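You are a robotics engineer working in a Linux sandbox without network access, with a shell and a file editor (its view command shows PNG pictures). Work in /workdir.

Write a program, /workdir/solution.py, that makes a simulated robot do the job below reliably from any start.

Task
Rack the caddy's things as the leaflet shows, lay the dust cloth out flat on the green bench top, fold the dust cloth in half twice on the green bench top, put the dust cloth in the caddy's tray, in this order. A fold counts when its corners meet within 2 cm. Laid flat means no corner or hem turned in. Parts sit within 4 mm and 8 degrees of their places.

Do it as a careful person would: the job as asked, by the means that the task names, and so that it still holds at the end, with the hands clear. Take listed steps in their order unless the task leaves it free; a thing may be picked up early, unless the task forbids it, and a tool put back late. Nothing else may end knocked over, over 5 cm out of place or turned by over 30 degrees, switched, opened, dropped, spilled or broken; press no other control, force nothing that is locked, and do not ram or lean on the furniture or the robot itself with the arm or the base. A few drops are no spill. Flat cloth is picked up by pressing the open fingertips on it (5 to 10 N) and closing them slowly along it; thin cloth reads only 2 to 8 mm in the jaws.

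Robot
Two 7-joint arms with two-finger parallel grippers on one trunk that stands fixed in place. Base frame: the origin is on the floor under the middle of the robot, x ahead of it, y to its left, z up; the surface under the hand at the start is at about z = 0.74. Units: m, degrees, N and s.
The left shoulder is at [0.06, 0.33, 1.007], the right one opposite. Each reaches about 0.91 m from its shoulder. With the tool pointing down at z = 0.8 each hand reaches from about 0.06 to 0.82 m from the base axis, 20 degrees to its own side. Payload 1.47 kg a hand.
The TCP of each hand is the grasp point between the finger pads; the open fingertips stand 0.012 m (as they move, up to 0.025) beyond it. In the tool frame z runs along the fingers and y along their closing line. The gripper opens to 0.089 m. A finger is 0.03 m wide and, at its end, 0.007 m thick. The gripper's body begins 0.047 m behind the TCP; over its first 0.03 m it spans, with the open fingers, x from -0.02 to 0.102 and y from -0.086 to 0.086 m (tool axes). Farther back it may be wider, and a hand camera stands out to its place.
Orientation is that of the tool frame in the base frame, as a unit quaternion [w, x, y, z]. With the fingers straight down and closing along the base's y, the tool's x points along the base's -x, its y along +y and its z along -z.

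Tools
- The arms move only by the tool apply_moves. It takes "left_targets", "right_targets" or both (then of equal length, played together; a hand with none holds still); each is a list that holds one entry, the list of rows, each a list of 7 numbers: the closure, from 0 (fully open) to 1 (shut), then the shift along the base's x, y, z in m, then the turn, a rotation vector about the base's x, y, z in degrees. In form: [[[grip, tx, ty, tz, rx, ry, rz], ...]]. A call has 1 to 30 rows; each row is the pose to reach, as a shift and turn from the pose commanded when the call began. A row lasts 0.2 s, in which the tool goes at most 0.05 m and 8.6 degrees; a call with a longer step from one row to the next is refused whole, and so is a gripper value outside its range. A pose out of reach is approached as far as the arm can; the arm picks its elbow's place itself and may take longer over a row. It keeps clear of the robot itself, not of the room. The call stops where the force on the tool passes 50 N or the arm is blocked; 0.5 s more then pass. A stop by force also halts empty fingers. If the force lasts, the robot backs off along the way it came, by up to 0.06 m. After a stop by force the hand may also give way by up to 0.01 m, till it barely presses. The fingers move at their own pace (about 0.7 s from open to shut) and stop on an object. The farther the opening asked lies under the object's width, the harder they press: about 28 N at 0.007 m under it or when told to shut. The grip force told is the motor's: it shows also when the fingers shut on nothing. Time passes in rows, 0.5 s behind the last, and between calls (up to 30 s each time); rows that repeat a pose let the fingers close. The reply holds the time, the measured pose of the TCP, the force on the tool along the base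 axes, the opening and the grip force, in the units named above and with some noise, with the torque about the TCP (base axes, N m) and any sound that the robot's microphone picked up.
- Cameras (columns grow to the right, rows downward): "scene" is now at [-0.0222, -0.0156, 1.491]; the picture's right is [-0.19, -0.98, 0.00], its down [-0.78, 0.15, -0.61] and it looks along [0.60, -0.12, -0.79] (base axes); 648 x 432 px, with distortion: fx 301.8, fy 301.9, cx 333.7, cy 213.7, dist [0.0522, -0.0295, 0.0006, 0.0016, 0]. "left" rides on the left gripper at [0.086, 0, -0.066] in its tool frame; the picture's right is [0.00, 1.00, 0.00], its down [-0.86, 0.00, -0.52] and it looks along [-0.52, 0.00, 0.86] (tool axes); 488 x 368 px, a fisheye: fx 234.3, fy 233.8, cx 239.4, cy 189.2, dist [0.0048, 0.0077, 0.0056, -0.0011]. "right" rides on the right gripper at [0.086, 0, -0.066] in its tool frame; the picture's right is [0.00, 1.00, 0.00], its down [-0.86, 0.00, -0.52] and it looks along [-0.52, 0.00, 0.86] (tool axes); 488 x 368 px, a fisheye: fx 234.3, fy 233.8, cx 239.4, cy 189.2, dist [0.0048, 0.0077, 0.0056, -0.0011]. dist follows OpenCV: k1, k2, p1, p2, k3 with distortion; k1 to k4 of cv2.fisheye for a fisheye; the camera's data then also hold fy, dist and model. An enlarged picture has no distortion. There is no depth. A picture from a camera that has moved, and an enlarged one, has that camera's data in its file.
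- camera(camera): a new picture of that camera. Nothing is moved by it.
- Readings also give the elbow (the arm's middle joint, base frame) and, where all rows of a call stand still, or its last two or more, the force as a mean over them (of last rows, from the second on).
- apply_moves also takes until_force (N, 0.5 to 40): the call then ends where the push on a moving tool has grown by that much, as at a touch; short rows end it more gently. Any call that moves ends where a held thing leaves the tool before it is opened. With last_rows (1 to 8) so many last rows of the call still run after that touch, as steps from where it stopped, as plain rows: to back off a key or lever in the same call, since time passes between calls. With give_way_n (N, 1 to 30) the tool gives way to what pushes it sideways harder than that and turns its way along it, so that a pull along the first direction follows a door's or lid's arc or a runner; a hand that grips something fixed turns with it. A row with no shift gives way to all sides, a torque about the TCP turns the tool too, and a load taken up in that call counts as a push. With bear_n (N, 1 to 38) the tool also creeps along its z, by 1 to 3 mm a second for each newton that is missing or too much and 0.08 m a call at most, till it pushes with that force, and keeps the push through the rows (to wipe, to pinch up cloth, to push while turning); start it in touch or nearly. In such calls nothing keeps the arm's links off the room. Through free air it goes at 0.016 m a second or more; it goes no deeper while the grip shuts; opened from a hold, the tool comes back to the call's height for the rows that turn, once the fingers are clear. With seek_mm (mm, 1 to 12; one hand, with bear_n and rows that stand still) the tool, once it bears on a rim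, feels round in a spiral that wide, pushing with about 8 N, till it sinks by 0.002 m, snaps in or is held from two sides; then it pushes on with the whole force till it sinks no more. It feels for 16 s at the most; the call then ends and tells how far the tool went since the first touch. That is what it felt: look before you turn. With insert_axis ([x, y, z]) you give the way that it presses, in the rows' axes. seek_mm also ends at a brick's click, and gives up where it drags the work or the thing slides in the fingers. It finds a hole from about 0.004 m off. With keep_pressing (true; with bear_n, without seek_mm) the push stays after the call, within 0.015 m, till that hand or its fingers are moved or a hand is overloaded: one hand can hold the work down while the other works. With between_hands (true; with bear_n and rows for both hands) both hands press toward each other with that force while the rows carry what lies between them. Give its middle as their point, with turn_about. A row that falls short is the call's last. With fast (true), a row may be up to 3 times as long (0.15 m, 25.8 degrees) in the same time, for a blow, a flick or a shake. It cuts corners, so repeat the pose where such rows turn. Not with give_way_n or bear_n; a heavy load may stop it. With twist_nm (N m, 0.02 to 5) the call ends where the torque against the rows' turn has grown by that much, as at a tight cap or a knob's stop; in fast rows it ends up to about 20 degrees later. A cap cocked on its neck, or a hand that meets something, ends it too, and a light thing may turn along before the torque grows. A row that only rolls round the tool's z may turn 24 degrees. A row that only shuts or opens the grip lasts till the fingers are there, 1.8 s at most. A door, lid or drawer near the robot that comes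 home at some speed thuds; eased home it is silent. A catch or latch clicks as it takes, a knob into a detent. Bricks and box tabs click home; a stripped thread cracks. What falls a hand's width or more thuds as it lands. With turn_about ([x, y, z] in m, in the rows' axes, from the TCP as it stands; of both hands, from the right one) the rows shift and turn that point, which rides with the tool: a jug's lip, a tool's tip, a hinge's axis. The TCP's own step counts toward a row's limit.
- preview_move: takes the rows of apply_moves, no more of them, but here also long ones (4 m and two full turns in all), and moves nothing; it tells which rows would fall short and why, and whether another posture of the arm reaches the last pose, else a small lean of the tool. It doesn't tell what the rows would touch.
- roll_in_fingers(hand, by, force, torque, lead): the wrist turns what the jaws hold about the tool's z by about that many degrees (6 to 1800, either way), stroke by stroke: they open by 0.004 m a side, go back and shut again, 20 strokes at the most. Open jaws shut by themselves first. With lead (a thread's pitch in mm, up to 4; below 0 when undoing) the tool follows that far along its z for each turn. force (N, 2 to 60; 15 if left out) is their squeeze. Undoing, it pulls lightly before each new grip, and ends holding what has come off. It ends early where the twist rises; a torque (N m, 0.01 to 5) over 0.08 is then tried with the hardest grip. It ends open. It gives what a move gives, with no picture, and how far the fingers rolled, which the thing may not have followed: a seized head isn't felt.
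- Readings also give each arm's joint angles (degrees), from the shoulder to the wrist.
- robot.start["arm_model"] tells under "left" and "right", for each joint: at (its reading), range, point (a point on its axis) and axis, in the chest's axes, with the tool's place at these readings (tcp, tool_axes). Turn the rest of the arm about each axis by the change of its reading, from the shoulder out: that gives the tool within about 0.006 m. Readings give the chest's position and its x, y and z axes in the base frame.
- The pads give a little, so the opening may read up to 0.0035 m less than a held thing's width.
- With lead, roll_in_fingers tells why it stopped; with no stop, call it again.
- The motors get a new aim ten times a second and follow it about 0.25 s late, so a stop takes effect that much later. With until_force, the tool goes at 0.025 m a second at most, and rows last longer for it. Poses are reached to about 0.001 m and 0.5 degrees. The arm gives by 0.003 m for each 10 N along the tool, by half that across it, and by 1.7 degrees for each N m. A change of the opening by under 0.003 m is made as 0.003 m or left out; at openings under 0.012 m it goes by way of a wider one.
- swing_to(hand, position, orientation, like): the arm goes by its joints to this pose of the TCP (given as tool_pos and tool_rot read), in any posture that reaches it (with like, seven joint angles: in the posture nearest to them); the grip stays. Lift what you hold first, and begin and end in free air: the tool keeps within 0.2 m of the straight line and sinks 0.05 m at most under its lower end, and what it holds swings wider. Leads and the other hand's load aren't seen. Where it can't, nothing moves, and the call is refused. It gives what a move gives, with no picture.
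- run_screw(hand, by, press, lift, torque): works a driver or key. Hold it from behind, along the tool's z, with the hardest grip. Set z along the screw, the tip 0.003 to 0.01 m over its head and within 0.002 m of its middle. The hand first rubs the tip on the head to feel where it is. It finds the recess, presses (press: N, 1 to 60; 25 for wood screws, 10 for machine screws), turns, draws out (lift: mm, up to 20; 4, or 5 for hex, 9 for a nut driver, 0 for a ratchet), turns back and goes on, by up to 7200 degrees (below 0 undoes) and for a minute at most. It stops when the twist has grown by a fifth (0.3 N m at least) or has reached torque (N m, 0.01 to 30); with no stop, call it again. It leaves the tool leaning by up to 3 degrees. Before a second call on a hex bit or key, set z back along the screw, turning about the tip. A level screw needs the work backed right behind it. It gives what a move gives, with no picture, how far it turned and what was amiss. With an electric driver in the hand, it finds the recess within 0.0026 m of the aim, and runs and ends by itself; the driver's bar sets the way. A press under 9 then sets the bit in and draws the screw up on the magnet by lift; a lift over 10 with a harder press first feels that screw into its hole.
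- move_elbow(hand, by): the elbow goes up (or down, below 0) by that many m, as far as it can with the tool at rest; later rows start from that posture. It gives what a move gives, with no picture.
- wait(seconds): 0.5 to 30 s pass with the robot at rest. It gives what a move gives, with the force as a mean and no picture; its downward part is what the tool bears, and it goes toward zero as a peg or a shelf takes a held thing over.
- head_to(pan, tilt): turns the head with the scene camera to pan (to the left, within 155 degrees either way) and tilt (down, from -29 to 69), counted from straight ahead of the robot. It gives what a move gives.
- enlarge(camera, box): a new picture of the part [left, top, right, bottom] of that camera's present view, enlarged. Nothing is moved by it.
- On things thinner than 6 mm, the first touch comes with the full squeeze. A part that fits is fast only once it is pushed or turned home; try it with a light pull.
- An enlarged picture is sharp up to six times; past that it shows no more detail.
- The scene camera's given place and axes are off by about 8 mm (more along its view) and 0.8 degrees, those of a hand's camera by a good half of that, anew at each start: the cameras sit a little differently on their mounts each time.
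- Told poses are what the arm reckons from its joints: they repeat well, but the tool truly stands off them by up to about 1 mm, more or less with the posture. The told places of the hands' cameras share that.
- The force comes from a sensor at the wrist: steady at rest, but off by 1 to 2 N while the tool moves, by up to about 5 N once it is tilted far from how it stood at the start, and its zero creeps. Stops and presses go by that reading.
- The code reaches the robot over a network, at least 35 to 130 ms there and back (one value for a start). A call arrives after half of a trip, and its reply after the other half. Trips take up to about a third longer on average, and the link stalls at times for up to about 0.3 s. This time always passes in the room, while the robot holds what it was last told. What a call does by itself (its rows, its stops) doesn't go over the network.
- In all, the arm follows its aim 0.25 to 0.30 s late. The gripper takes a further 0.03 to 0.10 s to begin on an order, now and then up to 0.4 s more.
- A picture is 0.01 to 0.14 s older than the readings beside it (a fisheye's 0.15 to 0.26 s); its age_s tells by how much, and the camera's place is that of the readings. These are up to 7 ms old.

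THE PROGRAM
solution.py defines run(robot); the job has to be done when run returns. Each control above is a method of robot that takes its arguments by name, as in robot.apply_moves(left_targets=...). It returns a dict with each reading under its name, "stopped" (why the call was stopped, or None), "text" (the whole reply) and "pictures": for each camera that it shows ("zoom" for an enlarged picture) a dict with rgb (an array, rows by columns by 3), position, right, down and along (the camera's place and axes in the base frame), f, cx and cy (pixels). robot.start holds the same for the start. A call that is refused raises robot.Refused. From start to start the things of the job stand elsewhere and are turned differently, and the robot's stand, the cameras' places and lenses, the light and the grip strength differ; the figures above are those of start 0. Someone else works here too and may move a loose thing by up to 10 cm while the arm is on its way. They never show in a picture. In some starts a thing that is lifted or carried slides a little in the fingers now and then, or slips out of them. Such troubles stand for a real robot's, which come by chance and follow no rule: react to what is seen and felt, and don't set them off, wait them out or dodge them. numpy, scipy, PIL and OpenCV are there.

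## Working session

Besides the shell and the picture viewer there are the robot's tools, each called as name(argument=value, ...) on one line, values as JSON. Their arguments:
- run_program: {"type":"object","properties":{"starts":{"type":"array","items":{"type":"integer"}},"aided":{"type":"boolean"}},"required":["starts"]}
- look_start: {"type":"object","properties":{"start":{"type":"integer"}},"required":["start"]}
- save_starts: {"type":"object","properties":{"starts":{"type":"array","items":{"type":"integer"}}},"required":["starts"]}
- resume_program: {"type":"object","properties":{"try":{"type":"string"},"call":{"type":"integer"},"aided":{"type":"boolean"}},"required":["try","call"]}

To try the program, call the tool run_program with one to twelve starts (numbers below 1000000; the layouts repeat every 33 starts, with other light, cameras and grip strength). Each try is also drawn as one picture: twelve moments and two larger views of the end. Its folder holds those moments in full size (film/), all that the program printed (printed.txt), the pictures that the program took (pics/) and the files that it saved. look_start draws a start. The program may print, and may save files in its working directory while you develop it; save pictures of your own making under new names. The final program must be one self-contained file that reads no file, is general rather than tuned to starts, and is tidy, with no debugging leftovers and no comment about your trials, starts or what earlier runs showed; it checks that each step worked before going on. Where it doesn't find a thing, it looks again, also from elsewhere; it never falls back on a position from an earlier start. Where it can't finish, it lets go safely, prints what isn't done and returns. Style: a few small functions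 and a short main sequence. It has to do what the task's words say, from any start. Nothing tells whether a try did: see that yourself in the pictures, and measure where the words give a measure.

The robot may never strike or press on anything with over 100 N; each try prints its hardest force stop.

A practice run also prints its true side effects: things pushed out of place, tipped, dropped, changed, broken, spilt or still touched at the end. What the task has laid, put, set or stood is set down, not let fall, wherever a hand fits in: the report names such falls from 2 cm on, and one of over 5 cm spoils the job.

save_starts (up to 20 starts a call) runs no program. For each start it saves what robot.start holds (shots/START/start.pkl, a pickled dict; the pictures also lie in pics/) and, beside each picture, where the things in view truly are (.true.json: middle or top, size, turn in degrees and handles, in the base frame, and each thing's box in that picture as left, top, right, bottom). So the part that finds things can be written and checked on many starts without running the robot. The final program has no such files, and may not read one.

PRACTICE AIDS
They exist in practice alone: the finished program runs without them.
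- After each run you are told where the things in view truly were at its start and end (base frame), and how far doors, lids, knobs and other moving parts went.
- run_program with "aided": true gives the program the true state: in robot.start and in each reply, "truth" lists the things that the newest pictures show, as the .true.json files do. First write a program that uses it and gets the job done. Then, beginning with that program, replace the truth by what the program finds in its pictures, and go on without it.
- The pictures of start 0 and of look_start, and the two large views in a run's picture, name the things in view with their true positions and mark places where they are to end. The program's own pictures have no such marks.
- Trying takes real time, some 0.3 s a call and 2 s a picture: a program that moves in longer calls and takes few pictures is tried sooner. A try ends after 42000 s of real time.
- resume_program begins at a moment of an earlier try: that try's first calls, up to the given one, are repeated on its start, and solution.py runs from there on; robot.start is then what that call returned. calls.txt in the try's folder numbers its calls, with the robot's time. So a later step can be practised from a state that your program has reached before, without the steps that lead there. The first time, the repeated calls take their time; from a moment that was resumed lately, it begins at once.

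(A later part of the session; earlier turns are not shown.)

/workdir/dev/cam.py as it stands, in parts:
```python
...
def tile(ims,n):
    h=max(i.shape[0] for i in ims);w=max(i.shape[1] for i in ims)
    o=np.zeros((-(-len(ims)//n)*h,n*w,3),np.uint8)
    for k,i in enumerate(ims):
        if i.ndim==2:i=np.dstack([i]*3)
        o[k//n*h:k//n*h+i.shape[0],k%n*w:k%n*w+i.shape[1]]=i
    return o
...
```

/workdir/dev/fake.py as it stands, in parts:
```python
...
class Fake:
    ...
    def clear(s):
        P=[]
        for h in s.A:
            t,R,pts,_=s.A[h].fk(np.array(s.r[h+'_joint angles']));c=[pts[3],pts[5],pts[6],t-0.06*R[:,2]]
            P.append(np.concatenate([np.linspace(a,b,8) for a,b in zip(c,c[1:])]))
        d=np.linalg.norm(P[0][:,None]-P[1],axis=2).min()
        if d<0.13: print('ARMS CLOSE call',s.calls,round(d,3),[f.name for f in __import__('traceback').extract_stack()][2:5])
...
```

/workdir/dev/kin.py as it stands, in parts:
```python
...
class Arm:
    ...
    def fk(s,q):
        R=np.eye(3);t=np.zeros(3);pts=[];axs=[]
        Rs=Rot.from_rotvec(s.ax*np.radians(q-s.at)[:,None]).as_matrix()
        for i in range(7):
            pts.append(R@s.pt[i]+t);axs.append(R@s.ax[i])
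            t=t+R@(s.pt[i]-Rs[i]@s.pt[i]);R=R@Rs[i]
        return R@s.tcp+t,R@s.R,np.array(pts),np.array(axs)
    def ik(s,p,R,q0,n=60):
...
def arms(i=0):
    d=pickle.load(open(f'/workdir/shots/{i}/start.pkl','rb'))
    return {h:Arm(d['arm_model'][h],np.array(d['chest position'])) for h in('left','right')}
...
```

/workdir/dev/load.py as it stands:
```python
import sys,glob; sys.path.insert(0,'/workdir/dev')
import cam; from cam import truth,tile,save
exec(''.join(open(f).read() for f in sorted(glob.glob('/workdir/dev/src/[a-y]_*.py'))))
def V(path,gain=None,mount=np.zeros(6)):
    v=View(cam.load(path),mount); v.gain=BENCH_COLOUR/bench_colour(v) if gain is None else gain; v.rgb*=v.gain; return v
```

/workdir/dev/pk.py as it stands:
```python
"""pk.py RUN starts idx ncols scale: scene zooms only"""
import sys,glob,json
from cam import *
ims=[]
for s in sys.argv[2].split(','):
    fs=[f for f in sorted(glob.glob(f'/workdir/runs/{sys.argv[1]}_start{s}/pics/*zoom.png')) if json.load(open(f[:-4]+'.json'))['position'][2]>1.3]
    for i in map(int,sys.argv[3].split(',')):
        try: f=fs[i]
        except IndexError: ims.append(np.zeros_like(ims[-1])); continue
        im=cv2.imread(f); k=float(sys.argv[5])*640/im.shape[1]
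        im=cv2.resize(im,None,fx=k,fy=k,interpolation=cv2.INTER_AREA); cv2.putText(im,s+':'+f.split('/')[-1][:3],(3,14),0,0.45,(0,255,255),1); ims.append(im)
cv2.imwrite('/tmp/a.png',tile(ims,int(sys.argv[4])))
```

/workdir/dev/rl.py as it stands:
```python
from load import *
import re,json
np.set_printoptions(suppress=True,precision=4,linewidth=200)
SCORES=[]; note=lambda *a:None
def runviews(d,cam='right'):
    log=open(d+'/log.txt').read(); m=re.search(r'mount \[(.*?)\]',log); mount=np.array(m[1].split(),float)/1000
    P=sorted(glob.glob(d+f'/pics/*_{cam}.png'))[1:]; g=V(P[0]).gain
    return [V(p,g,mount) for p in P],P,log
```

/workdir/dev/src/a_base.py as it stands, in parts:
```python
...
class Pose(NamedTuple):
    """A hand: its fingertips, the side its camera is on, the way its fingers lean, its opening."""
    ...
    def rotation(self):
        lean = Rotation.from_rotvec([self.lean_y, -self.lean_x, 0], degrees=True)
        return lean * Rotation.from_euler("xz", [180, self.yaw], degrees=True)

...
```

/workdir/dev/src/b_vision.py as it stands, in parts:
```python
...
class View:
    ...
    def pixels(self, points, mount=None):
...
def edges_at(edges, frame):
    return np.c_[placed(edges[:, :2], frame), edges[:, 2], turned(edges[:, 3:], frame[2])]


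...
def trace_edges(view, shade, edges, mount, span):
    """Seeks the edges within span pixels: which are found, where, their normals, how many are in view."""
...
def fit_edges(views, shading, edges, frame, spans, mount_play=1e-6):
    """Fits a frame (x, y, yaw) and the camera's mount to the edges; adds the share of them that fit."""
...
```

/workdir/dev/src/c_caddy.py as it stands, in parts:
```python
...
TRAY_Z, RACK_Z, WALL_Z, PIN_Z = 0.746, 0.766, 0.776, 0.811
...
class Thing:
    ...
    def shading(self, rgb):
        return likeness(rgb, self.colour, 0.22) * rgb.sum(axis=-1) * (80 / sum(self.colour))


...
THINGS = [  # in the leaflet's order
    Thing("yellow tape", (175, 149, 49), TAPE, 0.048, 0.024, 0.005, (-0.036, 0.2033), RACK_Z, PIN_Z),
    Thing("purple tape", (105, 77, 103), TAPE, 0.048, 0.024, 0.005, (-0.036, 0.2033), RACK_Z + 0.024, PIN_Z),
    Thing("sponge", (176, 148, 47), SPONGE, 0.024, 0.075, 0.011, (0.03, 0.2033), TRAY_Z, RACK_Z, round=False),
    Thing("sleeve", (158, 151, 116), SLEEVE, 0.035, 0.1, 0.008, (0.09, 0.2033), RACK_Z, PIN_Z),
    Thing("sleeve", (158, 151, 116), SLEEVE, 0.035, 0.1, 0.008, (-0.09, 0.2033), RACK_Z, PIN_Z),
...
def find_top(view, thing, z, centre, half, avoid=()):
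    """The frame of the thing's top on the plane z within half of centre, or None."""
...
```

View /tmp/a.png

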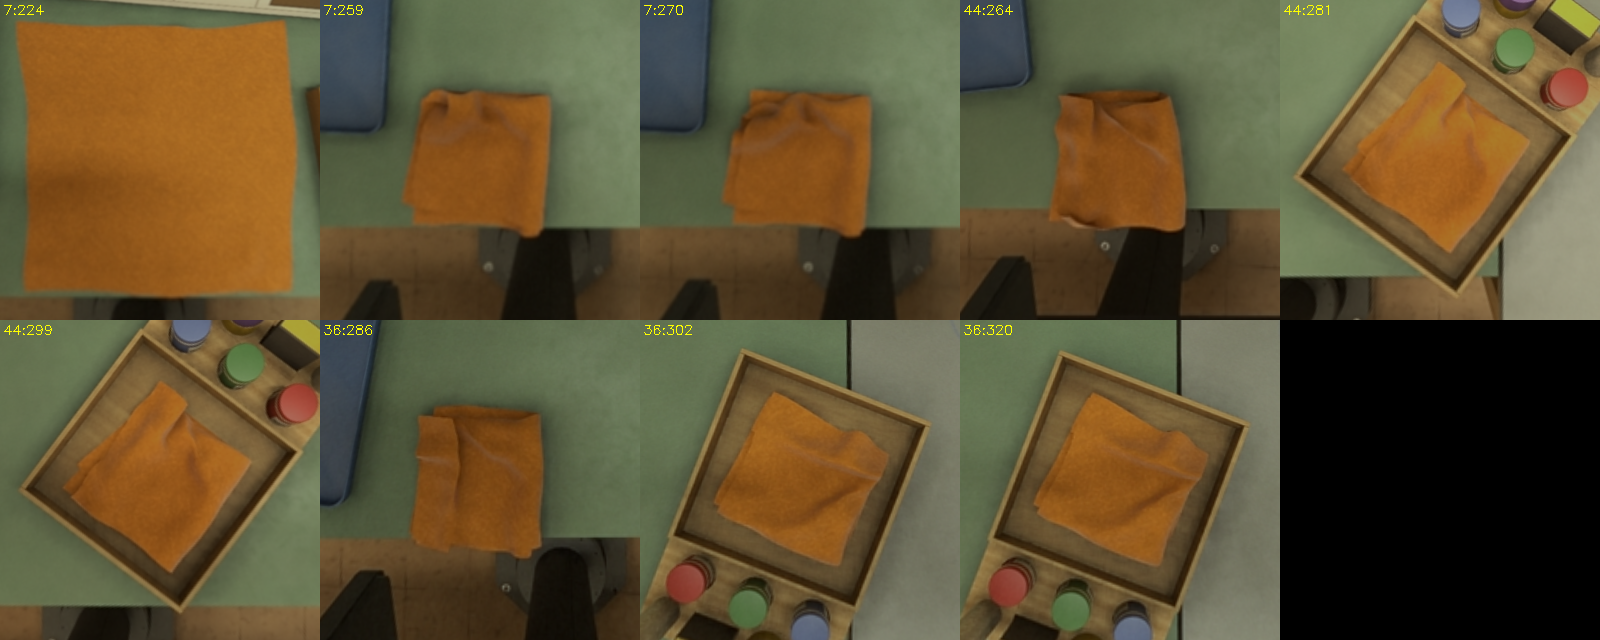

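```bash
cd /workdir; dev/py plans.py 021 0,25,9,36,51,28 -4,-3,-2 9 0.72 0.12; cp /tmp/a.png /tmp/b.png; dev/py pk.py 021 0,25,9,36,51,28 1,2 6 0.405; python3 -c "
import cv2,numpy as np
a=cv2.imread('/tmp/a.png');b=cv2.imread('/tmp/b.png');w=max(a.shape[1],b.shape[1]);f=lambda i:np.pad(i,((0,0),(0,w-i.shape[1]),(0,0)));cv2.imwrite('/tmp/a.png',np.vstack([f(b),f(a)]))"; grep -h ^arch runs/021_start{0,9,36}/log.txt | sed -E 's/ T\[[^]]*\]//g'
```

```text
arch t=425.9 l:[0.4183, -0.1309, 0.8549] [-187.0, 44.0, -5.0] F[2.8, 0.2, 1.8] w0.0028 g27.9 r:[0.5226, -0.1499, 0.8592] [-7.0, -1.0, -0.0] F[-4.3, 0.8, -0.7] w0.0024 g28.0 
arch t=429.7 l:[0.4384, 0.011, 0.7564] [-104.0, 37.0, -9.0] F[1.3, 0.0, 1.3] w0.0028 g27.8 r:[0.5556, -0.0146, 0.7564] [-97.0, 0.0, -0.0] F[-2.2, 0.7, 0.5] w0.0024 g28.1 
arch t=390.6 l:[0.4149, -0.0618, 0.8547] [-188.0, 44.0, -6.0] F[2.5, 1.6, -1.5] w0.0029 g25.4 r:[0.5242, -0.081, 0.8599] [-7.0, -0.0, -0.0] F[-0.1, 0.0, -0.3] w0.0029 g2.6 
arch t=394.4 l:[0.4393, 0.0788, 0.7569] [-104.0, 37.0, -9.0] F[2.4, 0.3, -0.5] w0.0029 g25.5 r:[0.553, 0.0531, 0.7561] [-97.0, 0.0, -0.0] F[-0.8, -0.1, 0.8] w0.0029 g2.7 
arch t=421.3 l:[0.4195, 0.0129, 0.856] [-187.0, 44.0, -5.0] F[1.0, -0.3, -0.5] w0.0028 g27.6 r:[0.5268, -0.0071, 0.8591] [-7.0, 0.0, 0.0] F[-1.3, 0.5, 0.8] w0.0028 g3.9 
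arch t=425.0 l:[0.4428, 0.1533, 0.7572] [-104.0, 37.0, -9.0] F[0.9, -0.6, 0.8] w0.0028 g27.1 r:[0.5553, 0.1308, 0.7576] [-97.0, 0.0, -0.0] F[-1.9, 0.5, 2.1] w0.0028 g4.5 
```

View /tmp/a.png

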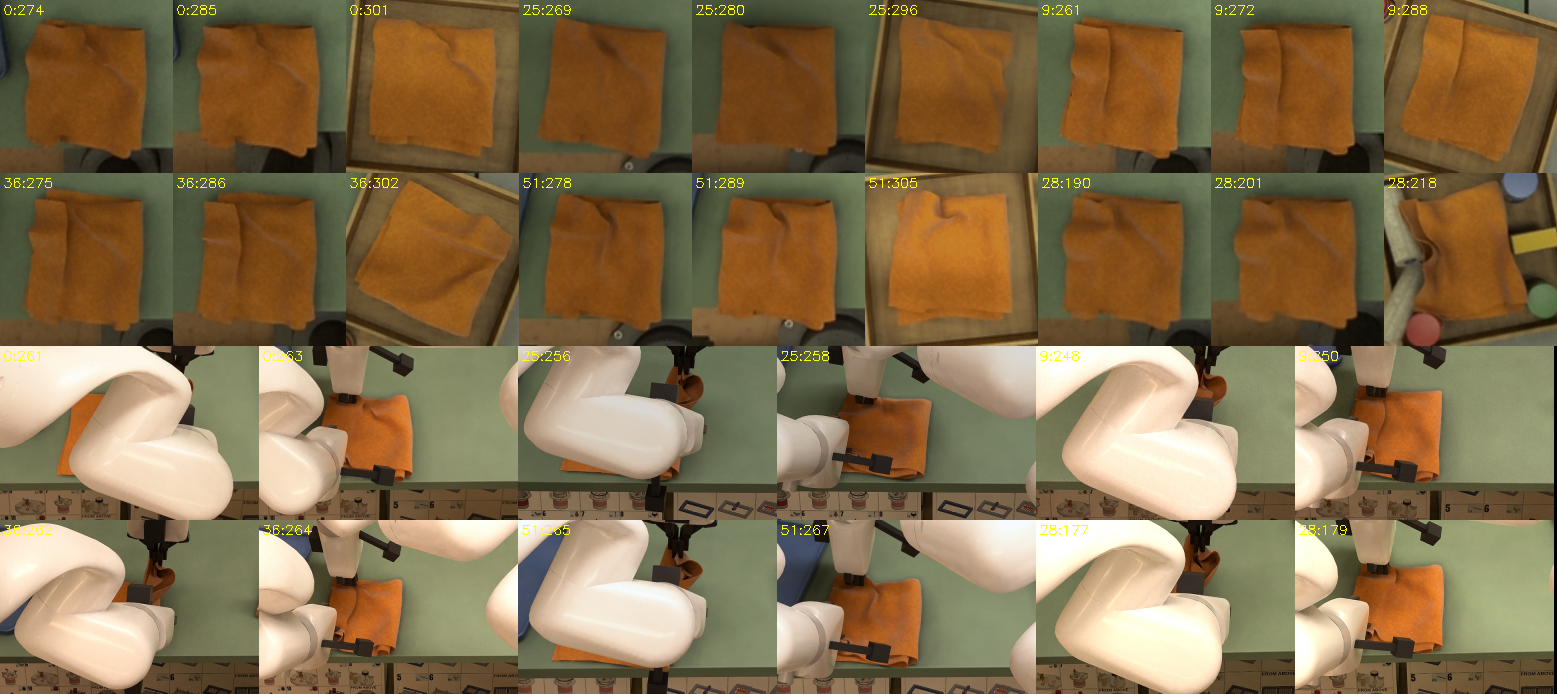

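```bash
cd /workdir; tail -6 runs/021_start14/log.txt | cut -c1-330; for s in 0 9 38 52; do echo == $s; grep -B7 -A3 "^LOST" runs/021_start$s/log.txt | grep -v -E "^(caddy|held)" | sed -E 's/ T\[[^]]*\]//g' | cut -c1-175; done | head -60; grep -B3 "RACKING FAILED" runs/021_start7/log.txt | cut -c1-220; ls runs/021_start14/pics | tail -4
```

```text
strip [-0.0079 -0.04   -7.    ]
  peek true [[17, 130, 1], [9, 121, 3], [-30, -213, -4], [-30, -205, -7]] top 0.768 open 0.51 spread 346
joints [29.7, 24.4, 56.0, 117.4, -64.9, 64.5, -148.3]
STOPPED stopped in row 10 (left hand): the arm was blocked (arm near the robot's body); the commanded pose is now the measured o
FAILED stopped in row 10 (left hand): the arm was blocked (arm near the robot's body); the commanded pose is now the measured one
fail t=389.5 l:[0.2628, -0.1872, 0.7325] [90.0, 35.0, 0.0] F[0.4, 0.7, -2.3] T[-0.08, -0.18, -0.05] w0.0852 g0.1 r:[0.3726, -0.2028, 0.7523] [83.0, 0.0, -0.0] F[0.4, -0.2, 1.1] T[0.04, 0.1, -0.02] w0.0028 g4.9 
== 0
gripped t=201.0 r:[0.4698, -0.2828, 0.7868] [85.0, -0.0, 0.0] F[-0.2, 0.0, -0.1] w0.042 g16.6 
put green pot room 0.005 yaw -100.0
STOPPED stopped in row 5 (right hand): the held thing left the tool; the commanded pose is now the measured one
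carried t=209.0 r:[0.6781, -0.3817, 0.8343] [163.0, -0.0, -0.0] F[-0.2, 0.2, -0.2] w0.0367 g0.0 
  truth green pot off [200.1 -96.7] top 0.802 tip 0.8343 tilt 0 yaw -2.0
LOST
survey t 214.1 racked 6 loose 2 gr:0.77/0.5 pu:0.83/1.0 sp:0.81/1.0 sl:0.8/1.0 sl:0.79/1.0 bl:0.82/0.82 gr?:0.81/1.0 re?:0.75/0.89
  cerr [-1.2  0.6] 0.0 items bl(-71,146) gr(-72,-65) pu(-34,203) re(-73,73) ro(-89,203) ro(90,201) sa(31,202) ye(-36,203)
== 9
gripped t=113.1 r:[0.6511, -0.4255, 0.8317] [-15.0, 0.0, -0.0] F[0.3, 0.6, 0.6] w0.0275 g8.1 
put sleeve room 0.03 yaw 0.0
STOPPED stopped in row 7 (right hand): the held thing left the tool; the commanded pose is now the measured one
carried t=119.4 r:[0.6995, -0.3021, 0.9138] [-14.0, 0.0, -0.0] F[0.4, -0.1, -0.4] w0.0264 g0.0 
  truth sleeve off [ 48.5 114.9] top 0.846 tip 0.9138 tilt 0 yaw -13.0
LOST
survey t 123.4 racked 3 loose 5 sl:0.85/0.76 pu:0.85/1.0 sp:0.83/1.0 sl?:0.85/0.97 sl?:0.76/1.0 bl?:0.87/1.0 gr?:0.84/1.0 re?:0.81/1.0
  cerr [-0.7  0.3] -0.2 items bl(73,-74) gr(-72,-74) pu(-37,203) re(-74,72) ro(0,72) ro(70,80) sa(31,203) ye(-35,203)
== 38
gripped t=207.7 r:[0.6992, -0.5377, 0.7866] [70.0, -0.0, 0.0] F[0.0, 0.1, 0.3] w0.042 g16.0 
put green pot room 0.005 yaw -80.0
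STOPPED stopped in row 6 (right hand): the held thing left the tool; the commanded pose is now the measured one
carried t=216.1 r:[0.5125, -0.3924, 0.8803] [-11.0, 0.0, 0.0] F[-0.3, 0.4, 0.1] w0.0364 g0.1 
  truth green pot off [-72.5  38.6] top 0.802 tip 0.8803 tilt 0 yaw 163.0
LOST
survey t 220.9 racked 6 loose 2 gr:0.79/0.78 pu:0.85/0.97 sp:0.81/1.0 sl:0.82/1.0 sl:0.77/0.97 bl:0.84/0.8 gr?:0.77/0.91 re?:0.81/0.95
  cerr [ 1.6 -0.5] 0.4 items bl(-74,145) gr(-11,64) pu(-38,202) re(-72,65) ro(89,204) ro(-91,203) sa(28,204) ye(-36,203)
== 52
gripped t=206.3 r:[0.4559, -0.4581, 0.8309] [-30.0, -0.0, -0.0] F[-0.2, 0.2, -0.3] w0.0284 g8.1 
put sleeve room 0.03 yaw -180.0
STOPPED stopped in row 6 (right hand): the held thing left the tool; the commanded pose is now the measured one
carried t=213.1 r:[0.3795, -0.5646, 0.9137] [-28.0, -0.0, -0.0] F[0.0, -0.4, -0.1] w0.026 g0.0 
  truth sleeve off [-67.5 -96.6] top 0.846 tip 0.9137 tilt 0 yaw 154.0
LOST
survey t 217.8 racked 3 loose 5 sl:0.85/0.67 pu:0.87/1.0 sp:0.82/1.0 sl?:0.83/1.0 sl?:0.82/1.0 bl?:0.83/1.0 gr?:0.84/1.0 re?:0.83/1.0
  cerr [ 0.7 -0.6] 0.0 items bl(74,-73) gr(-72,-73) pu(-37,204) re(-72,72) ro(1,73) ro(75,86) sa(29,202) ye(-37,204)
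--
gripped t=224.9 r:[0.5208, -0.4911, 0.8318] [-30.0, 0.0, 0.0] F[-0.8, -0.1, 2.2] w0.0272 g6.3 
put sleeve room 0.03 yaw -180.0
STOPPED stopped in row 5 (right hand): the held thing left the tool; the commanded pose is now the measured one
carried t=231.4 r:[0.3797, -0.5647, 0.9144] [-28.0, 0.0, 0.0] F[-0.1, -0.3, -0.1] w0.026 g0.1 
  truth sleeve off [-67.3 -96.7] top 0.846 tip 0.9144 tilt 0 yaw 154.0
LOST
survey t 235.6 racked 3 loose 5 sl:0.86/0.69 pu:0.88/1.0 sp:0.82/1.0 sl?:0.84/1.0 sl?:0.83/1.0 bl?:0.84/1.0 gr?:0.85/1.0 re?:0.84/0.97
  cerr [ 1.2 -0.1] 0.0 items bl(74,-73) gr(-72,-73) pu(-37,204) re(-72,72) ro(12,86) ro(75,86) sa(29,202) ye(-37,204)
caddy [   0.5058   -0.3464 -170.5668] 0.9173
survey t 266.7 racked 2 loose 1 bl:0.85/0.83 gr:0.79/0.97 re?:0.81/0.96
  cerr [-2.2  2.6] -0.6 items bl(-70,146) gr(0,146) pu(-33,203) re(-72,74) ro(92,202) ro(-88,203) sa(33,202) ye(-33,204)
RACKING FAILED the sleeve was not found
258_scene.json
258_scene.png
259_right.json
259_right.png
```

```bash
cd /workdir; grep -B16 "RACKING FAILED" runs/021_start7/log.txt | sed -E 's/ T\[[^]]*\]//g' | cut -c1-200 | head -13; cat > dev/l.py <<'E'
from rl import *
import sys
ims=[]
for s,sel in(('7',range(-9,-4)),('28',[4]),('51',[-12]),('52',[5])):
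    Vs,P,log=runviews('/workdir/runs/021_start'+s)
    for i in sel:
        im=Vs[i].rgb.clip(0,255).astype(np.uint8)[...,::-1].copy(); cv2.putText(im,s+':'+P[i][-13:-10],(3,14),0,0.45,(0,255,255),1); ims.append(cv2.resize(im,None,fx=.8,fy=.8))
cv2.imwrite('/tmp/a.png',tile(ims,4))
E
dev/py l.py
```

```text
caddy [   0.5062   -0.3471 -170.5196] 0.6261
held None (x) [ 0.5946 -0.3206]
  truth green pot off [-1.   1.1] top 0.849 tip 0.834 tilt 0 yaw -81.0
insert [0. 0.] 0.4 t=239.2 r:[0.5315, -0.4921, 0.7874] [100.0, -0.0, 0.0] F[-1.2, 0.2, 2.5] w0.0418 g21.5 
caddy [   0.5059   -0.3465 -170.4768] 0.8065
survey t 244.9 racked 6 loose 1 gr:0.79/0.67 pu:0.86/1.0 sp:0.73/1.0 sl:0.54/0.38 sl:0.62/1.0 bl:0.86/0.86 gr:0.78/0.76 re?:0.81/1.0
  cerr [-2.1  2.5] -0.5 items bl(-70,146) gr(0,146) pu(-33,203) re(-72,74) ro(92,202) ro(-88,203) sa(33,202) ye(-33,204)
caddy [   0.506    -0.3468 -170.4629] 0.7801
survey t 251.3 racked 6 loose 1 pu:0.85/1.0 sp:0.78/0.97 sl:0.45/0.89 sl:0.72/0.97 bl:0.82/0.71 gr:0.81/0.82 re?:0.69/1.0
  cerr [-2.   2.2] -0.5 items bl(-70,146) gr(0,146) pu(-33,203) re(-72,74) ro(92,202) ro(-88,203) sa(33,202) ye(-33,204)
caddy [   0.5059   -0.3462 -170.7028] 0.7778
survey t 259.9 racked 6 loose 1 pu:0.84/0.97 sp:0.74/0.83 sl:0.59/0.39 sl:0.64/0.96 bl:0.83/0.9 gr:0.81/0.76 sl?:0.32/0.43 re?:0.81/1.0
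  cerr [-2.1  2.8] -0.7 items bl(-70,146) gr(0,146) pu(-33,203) re(-72,74) ro(92,202) ro(-88,203) sa(33,202) ye(-33,204)
```

View /tmp/a.png

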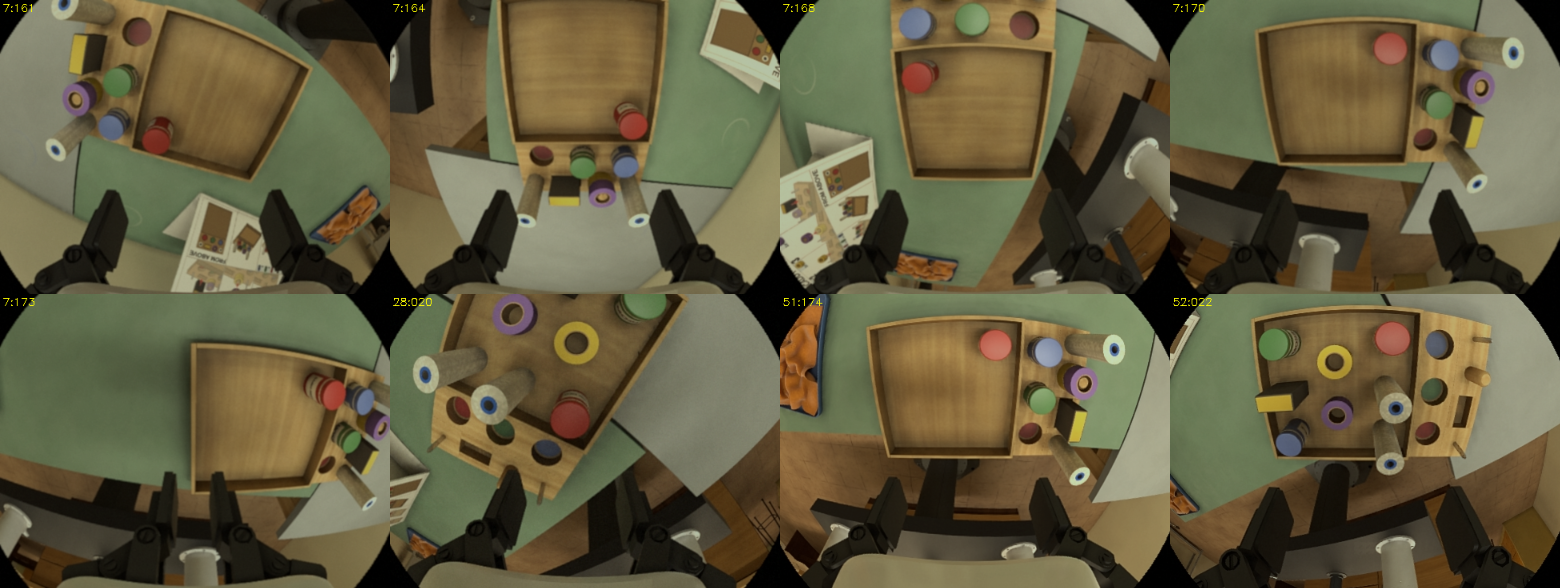

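```bash
cd /workdir; cat > dev/l.py <<'E'
from rl import *
import sys,collections
R=collections.defaultdict(list)
for s in sys.argv[1:]:
    Vs,P,log=runviews('/workdir/runs/021_start'+s)
    for v in Vs[3:40]:
        if abs(v.position[2]-.9805)>.003: continue
        for th in THINGS[:4]+THINGS[5:]:
            z=TRAY_Z+th.height; SCORES.clear(); find_top(v,th,z,v.position[:2],.006)
            if SCORES[-1][2]<.7 or not th.round: continue
            row=[]
            for part in (slice(0,36),slice(36,None)):
                E=th.edges[part]+[0,0,z,0,0]
                if not len(E): continue
                f,_,_=fit_edges([v],th.shading,th.edges+[0,0,z,0,0],np.r_[v.position[:2],0],(6,4,3))
                sh=cv2.GaussianBlur(th.shading(v.rgb).astype(np.float32),(0,0),.7); e=edges_at(E,f)
                found,px,n,iv=trace_edges(v,sh,e,v.mount,3); m=((px-v.pixels(e[found,:3]))*n).sum(1)
                row+=[np.median(m)*(v.position[2]-z)/234*1000,found.sum()/len(E)]
            R[th.name].append(row)
for k,a in R.items(): print(k,len(a),'inward mm, found',np.median(a,0).round(2),np.std(a,0).round(2))
E
dev/py l.py 0 28 52 59 51 38 9 36
```

```text
Traceback (most recent call last):
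  File "/workdir/dev/l.py", line 9, in <module>
    z=TRAY_Z+th.height; SCORES.clear(); find_top(v,th,z,v.position[:2],.006)
                                        ~~~~~~~~^^^^^^^^^^^^^^^^^^^^^^^^^^^^
  File "<string>", line 433, in find_top
NameError: name 'SCORES' is not defined
```

```bash
cd /workdir; sed -i 's/^SCORES=\[\]; note=lambda \*a:None$//' dev/rl.py; echo 'SCORES=[]; note=lambda *a:None' >> dev/load.py; dev/py l.py 0 28 52 59 51 38 9 36
```

```text
yellow tape 35 inward mm, found [1.06 0.97 0.77 1.  ] [0.16 0.07 0.21 0.13]
purple tape 7 inward mm, found [0.22 1.   0.4  0.83] [0.1  0.   0.07 0.11]
sleeve 16 inward mm, found [-0.17  1.   -0.53  1.  ] [0.06 0.   0.04 0.  ]
blue pot 7 inward mm, found [0.59 1.  ] [0.13 0.  ]
green pot 9 inward mm, found [0.56 1.  ] [0.14 0.  ]
red pot 16 inward mm, found [0.74 1.  ] [0.09 0.07]
```

```bash
cd /workdir; for s in 14 36 38; do echo == $s; grep -E "^(put|insert|held|  truth|STOP)" runs/021_start$s/log.txt | sed -E 's/ T\[[^]]*\]//g; s/ t=.* F/ F/; s/STOPPED.*/S/; s/ room.*//; s/held None \(x\)/sh/; s/insert //; s/  truth .* off/off/; s/\s+/ /g; s/0\.00/./g' | tr '\n' ';' | sed 's/put /\n/g' | awk -F';' 'NF>6' | cut -c1-900; done
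```

```text
== 14
sleeve;sh [-2.549 1.5341];off [-0.4 -1. ] top 0.928 tip 0.9134 tilt 1 yaw 2.0;[0. 0.] 45.7 F[-0.2, -0.3, 0.6] w0.028 g3.1 ;[.15 .01] 45.6 F[0.0, -0.8, 0.7] w0.028 g3.3 ;[-.15 -.01] 39.9 F[0.1, -0.8, 0.4] w0.034 g17.7 ;[-.01 .15] 41.0 F[0.6, -1.6, -0.3] w0.0348 g24.3 ;[ .01 -.15] 0.3 F[-1.1, -0.3, 3.7] w0.0348 g23.5 ;off [ 0.5 -1. ] top 0.846 tip 0.8892 tilt 0 yaw 4.0;
sleeve;sh [-2.3215 -1.3526];off [ 0.5 -0.5] top 0.927 tip 0.9127 tilt 1 yaw 1.0;[0. 0.] 46.3 F[0.2, -0.7, 0.6] w0.028 g3.6 ;[.15 .01] 46.3 F[0.5, -0.7, 0.5] w0.028 g3.3 ;[-.15 -.01] 46.2 F[0.3, -1.0, 0.8] w0.028 g3.7 ;[-.01 .15] 46.0 F[0.1, -0.7, 0.8] w0.028 g3.1 ;[ .01 -.15] 0.5 F[-1.1, -0.6, 5.2] w0.0348 g24.8 ;off [ 0.7 -0.7] top 0.802 tip 0.8905 tilt 0 yaw 94.0;
blue pot;sh [-1.9348 -0.3082];off [-0. -3.1] top 0.849 tip 0.8344 tilt 1 yaw 2.0;[0. 0.] 19.9 F[0.0, -2.4, 1.4] w0.042 g16.9 ;[ .01 -.15] 21.2 F[0.0, -0.6, -0.2] w0.042 g16.7 ;[-.01 .15] 21.4 F[0.1, -0.6, 0.3] w0.042 g16.5 ;[.15 .01] 20.2 F[0.1, -0.8, 0.9] w0.042 g16.5 ;[-.15 -.01] 21.1 F[0.1, -0.7, 0.6] w0.042 g16.7 ;[ .16 -.14] 20.2 F[0.4, -1.1, 0.5] w0.042 g16.4 ;[.14 .16] 21.0 F[0.4, -0.4, 0.9] w0.042 g16.7 ;[-.16 .14] 20.7 F[0.0, -0.6, 0.7] w0.042 g16.3 ;[-.14 -.16] 19.5 F[0.3, -1.1, 0.2] w0.042 g16.5 ;[ .02 -.3 ] 1.2 F[-0.5, -0.5, 0.7] w0.042 g16.9 ;off [-0.1 -0.6] top 0.802 tip 0.8904 tilt 0 yaw 94.0;
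red pot;sh [-1.5451 1.2834];off [-1.4 1.5] top 0.85 tip 0.8353 tilt 0 yaw 67.0;[0. 0.] 18.3 F[-0.1, -0.6, 0.8] w0.042 g16.2 ;[ .07 -.13] 19.4 F[0.0, -0.6, 0.2] w0.042 g16.0 ;[-.07 .13] 0.5 F[-1.4, -0.4, 3.7] w0.042 g16.3 ;S;
== 36
sponge;sh [0.1198 0.0285];off [-0.9 0.2] top 0.907 tip 0.8915 tilt 1 yaw 67.0;[0. 0.] 0.0 F[-1.5, -0.1, 4.5] w0.0188 g18.0 ;off [1.3 1.4] top 0.846 tip 0.8895 tilt 0 yaw 67.0;S;S;S;S;S;S;
sleeve;sh [0. 0.];off [-1.2 -0.6] top 0.932 tip 0.9142 tilt 1 yaw 71.0;[0. 0.] 42.2 F[0.0, -0.1, 0.3] w0.0284 g4.0 ;[.06 .14] 37.1 F[-0.3, -0.2, 0.2] w0.034 g21.4 ;[-.06 -.14] 41.1 F[0.5, 1.0, 0.1] w0.0348 g27.1 ;[-.14 .06] -2.0 F[2.5, -0.3, 0.4] w0.0348 g27.2 ;off [0.7 0.5] top 0.846 tip 0.8888 tilt 0 yaw 68.0;S;S;S;
red pot;sh [-0.4064 -0.8321];off [-1.2 0.7] top 0.849 tip 0.8346 tilt 0 yaw 126.0;[0. 0.] 18.3 F[-0.4, 0.4, -0.2] w0.042 g15.8 ;[.15 .01] 18.8 F[-0.4, 0.5, 0.8] w0.042 g16.0 ;[-.15 -.01] 0.3 F[-0.4, 0.0, 0.9] w0.042 g15.9 ;
== 38
yellow tape;sh [ 0.0553 -0.0297];off [1.9 2.2] top 0.852 tip 0.8376 tilt 1 yaw 120.0;[0. 0.] 26.1 F[-0.6, 2.0, -0.5] w0.0472 g15.2 ;[.09 .12] 36.1 F[-1.4, 0.1, 0.3] w0.0472 g15.0 ;[-.09 -.12] 24.4 F[0.3, 1.1, -0.3] w0.0464 g15.5 ;[-.12 .09] 0.1 F[-0.4, 1.3, 4.2] w0.0464 g15.6 ;off [ 1.3 -0.2] top 0.77 tip 0.891 tilt 0 yaw 70.0;
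green pot;sh [-0.834 0.1062];off [-1.5 0.7] top 0.894 tip 0.8794 tilt 0 yaw 83.0;[0. 0.] 19.0 F[-0.4, 0.7, -0.5] w0.042 g18.9 ;[ .15 -.03] 20.2 F[-0.1, 0.3, 0.1] w0.042 g18.7 ;[-.15 .03] 17.9 F[-0.6, 0.4, 0.2] w0.042 g18.3 ;[.03 .15] 18.6 F[-0.5, 0.4, -0.6] w0.042 g18.2 ;[-.03 -.15] 19.7 F[-0.6, 0.7, -0.3] w0.042 g18.7 ;[.18 .12] 19.7 F[0.0, 0.4, -0.1] w0.042 g18.4 ;[-.12 .18] 0.1 F[-0.4, 0.6, 0.4] w0.042 g18.6 ;off [ 1.2 -0.9] top 0.802 tip 0.8901 tilt 0 yaw 161.0;
```

```bash
cd /workdir; grep -A1 "STOPPED.*blocked" runs/021_start14/log.txt | head -1; cat dev/kin.py | head -40; cat > dev/l.py <<'E'
import kin,numpy as np
from rl import *
A=kin.arms(14)['left']; p=Pose(0.2628,-0.1872,0.7325,90,35,0)
q,e=A.ik(p.tcp,p.rotation.as_matrix(),[29.7,24.4,56.0,117.4,-64.9,64.5,-148.3]); t,R,pts,_=A.fk(q); print(q.round(),e,np.round(pts,3))
E
dev/py l.py; ls runs/021_start14/film | tail -4
```

```text
STOPPED stopped in row 10 (left hand): the arm was blocked (arm near the robot's body); the commanded pose is now the measured o
import numpy as np, pickle
from scipy.spatial.transform import Rotation as Rot
class Arm:
    def __init__(s,m,chest):
        s.at=np.array(m['at']);s.rng=np.array(m['range']);s.pt=np.array(m['point'])+chest;s.ax=np.array(m['axis']);s.ax/=np.linalg.norm(s.ax,axis=1)[:,None]
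        s.tcp=np.array(m['tcp'])+chest;s.R=np.array(m['tool_axes']).T
    def fk(s,q):
        R=np.eye(3);t=np.zeros(3);pts=[];axs=[]
        Rs=Rot.from_rotvec(s.ax*np.radians(q-s.at)[:,None]).as_matrix()
        for i in range(7):
            pts.append(R@s.pt[i]+t);axs.append(R@s.ax[i])
            t=t+R@(s.pt[i]-Rs[i]@s.pt[i]);R=R@Rs[i]
        return R@s.tcp+t,R@s.R,np.array(pts),np.array(axs)
    def ik(s,p,R,q0,n=60):
        q=np.array(q0,float)
        for _ in range(n):
            P,Q,pts,axs=s.fk(q)
            e=np.r_[p-P,0.3*Rot.from_matrix(R@Q.T).as_rotvec()]
            if np.linalg.norm(e)<2e-4: break
            J=np.r_[np.cross(axs,P-pts).T,0.3*axs.T]
            dq=np.degrees(J.T@np.linalg.solve(J@J.T+4e-4*np.eye(6),e))
            q=np.clip(q+dq*min(1,20/np.abs(dq).max()),s.rng[:,0]+2,s.rng[:,1]-2)
        return q,np.linalg.norm(e)
def down(yaw,lean=0,toward=0):
    R=Rot.from_euler('z',yaw,degrees=True)*Rot.from_euler('x',180,degrees=True)
    a=np.radians(toward)
    return (Rot.from_rotvec(np.radians(lean)*np.array([np.sin(a),-np.cos(a),0]))*R).as_matrix()
def arms(i=0):
    d=pickle.load(open(f'/workdir/shots/{i}/start.pkl','rb'))
    return {h:Arm(d['arm_model'][h],np.array(d['chest position'])) for h in('left','right')}
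if __name__=='__main__':
    A=arms()
    d=pickle.load(open(f'/workdir/shots/9/start.pkl','rb'))
    for h in A: print(A[h].fk(np.array(d[h+'_joint angles']))[:2],d[h+'_tool_pos'])
    for h,sg in(('left',1),('right',-1)):
        q,e=A[h].ik(np.array([0.25,0.65*sg,1.05]),down(60*sg),[-60,-15,0,115,0,80,0]);print(h,q.round(),e)
    for z in(0.75,0.85,0.95,1.05):
      for lean in(0,15,30,45,60):
        r=0.5;q=np.array([0,0,0,110,0,60,0.])
        while True:
[  42.   45.   45.  110.  -81.   65. -136.] 2.749670545709752e-05 [[ 0.06   0.33   1.007]
 [ 0.06   0.33   1.007]
 [ 0.213  0.192  1.216]
 [ 0.208  0.147  1.19 ]
 [ 0.15  -0.133  0.985]
 [ 0.15  -0.133  0.985]
 [ 0.163 -0.187  0.875]]
08_249s.png
09_289s.png
10_360s.png
11_390s.png
```

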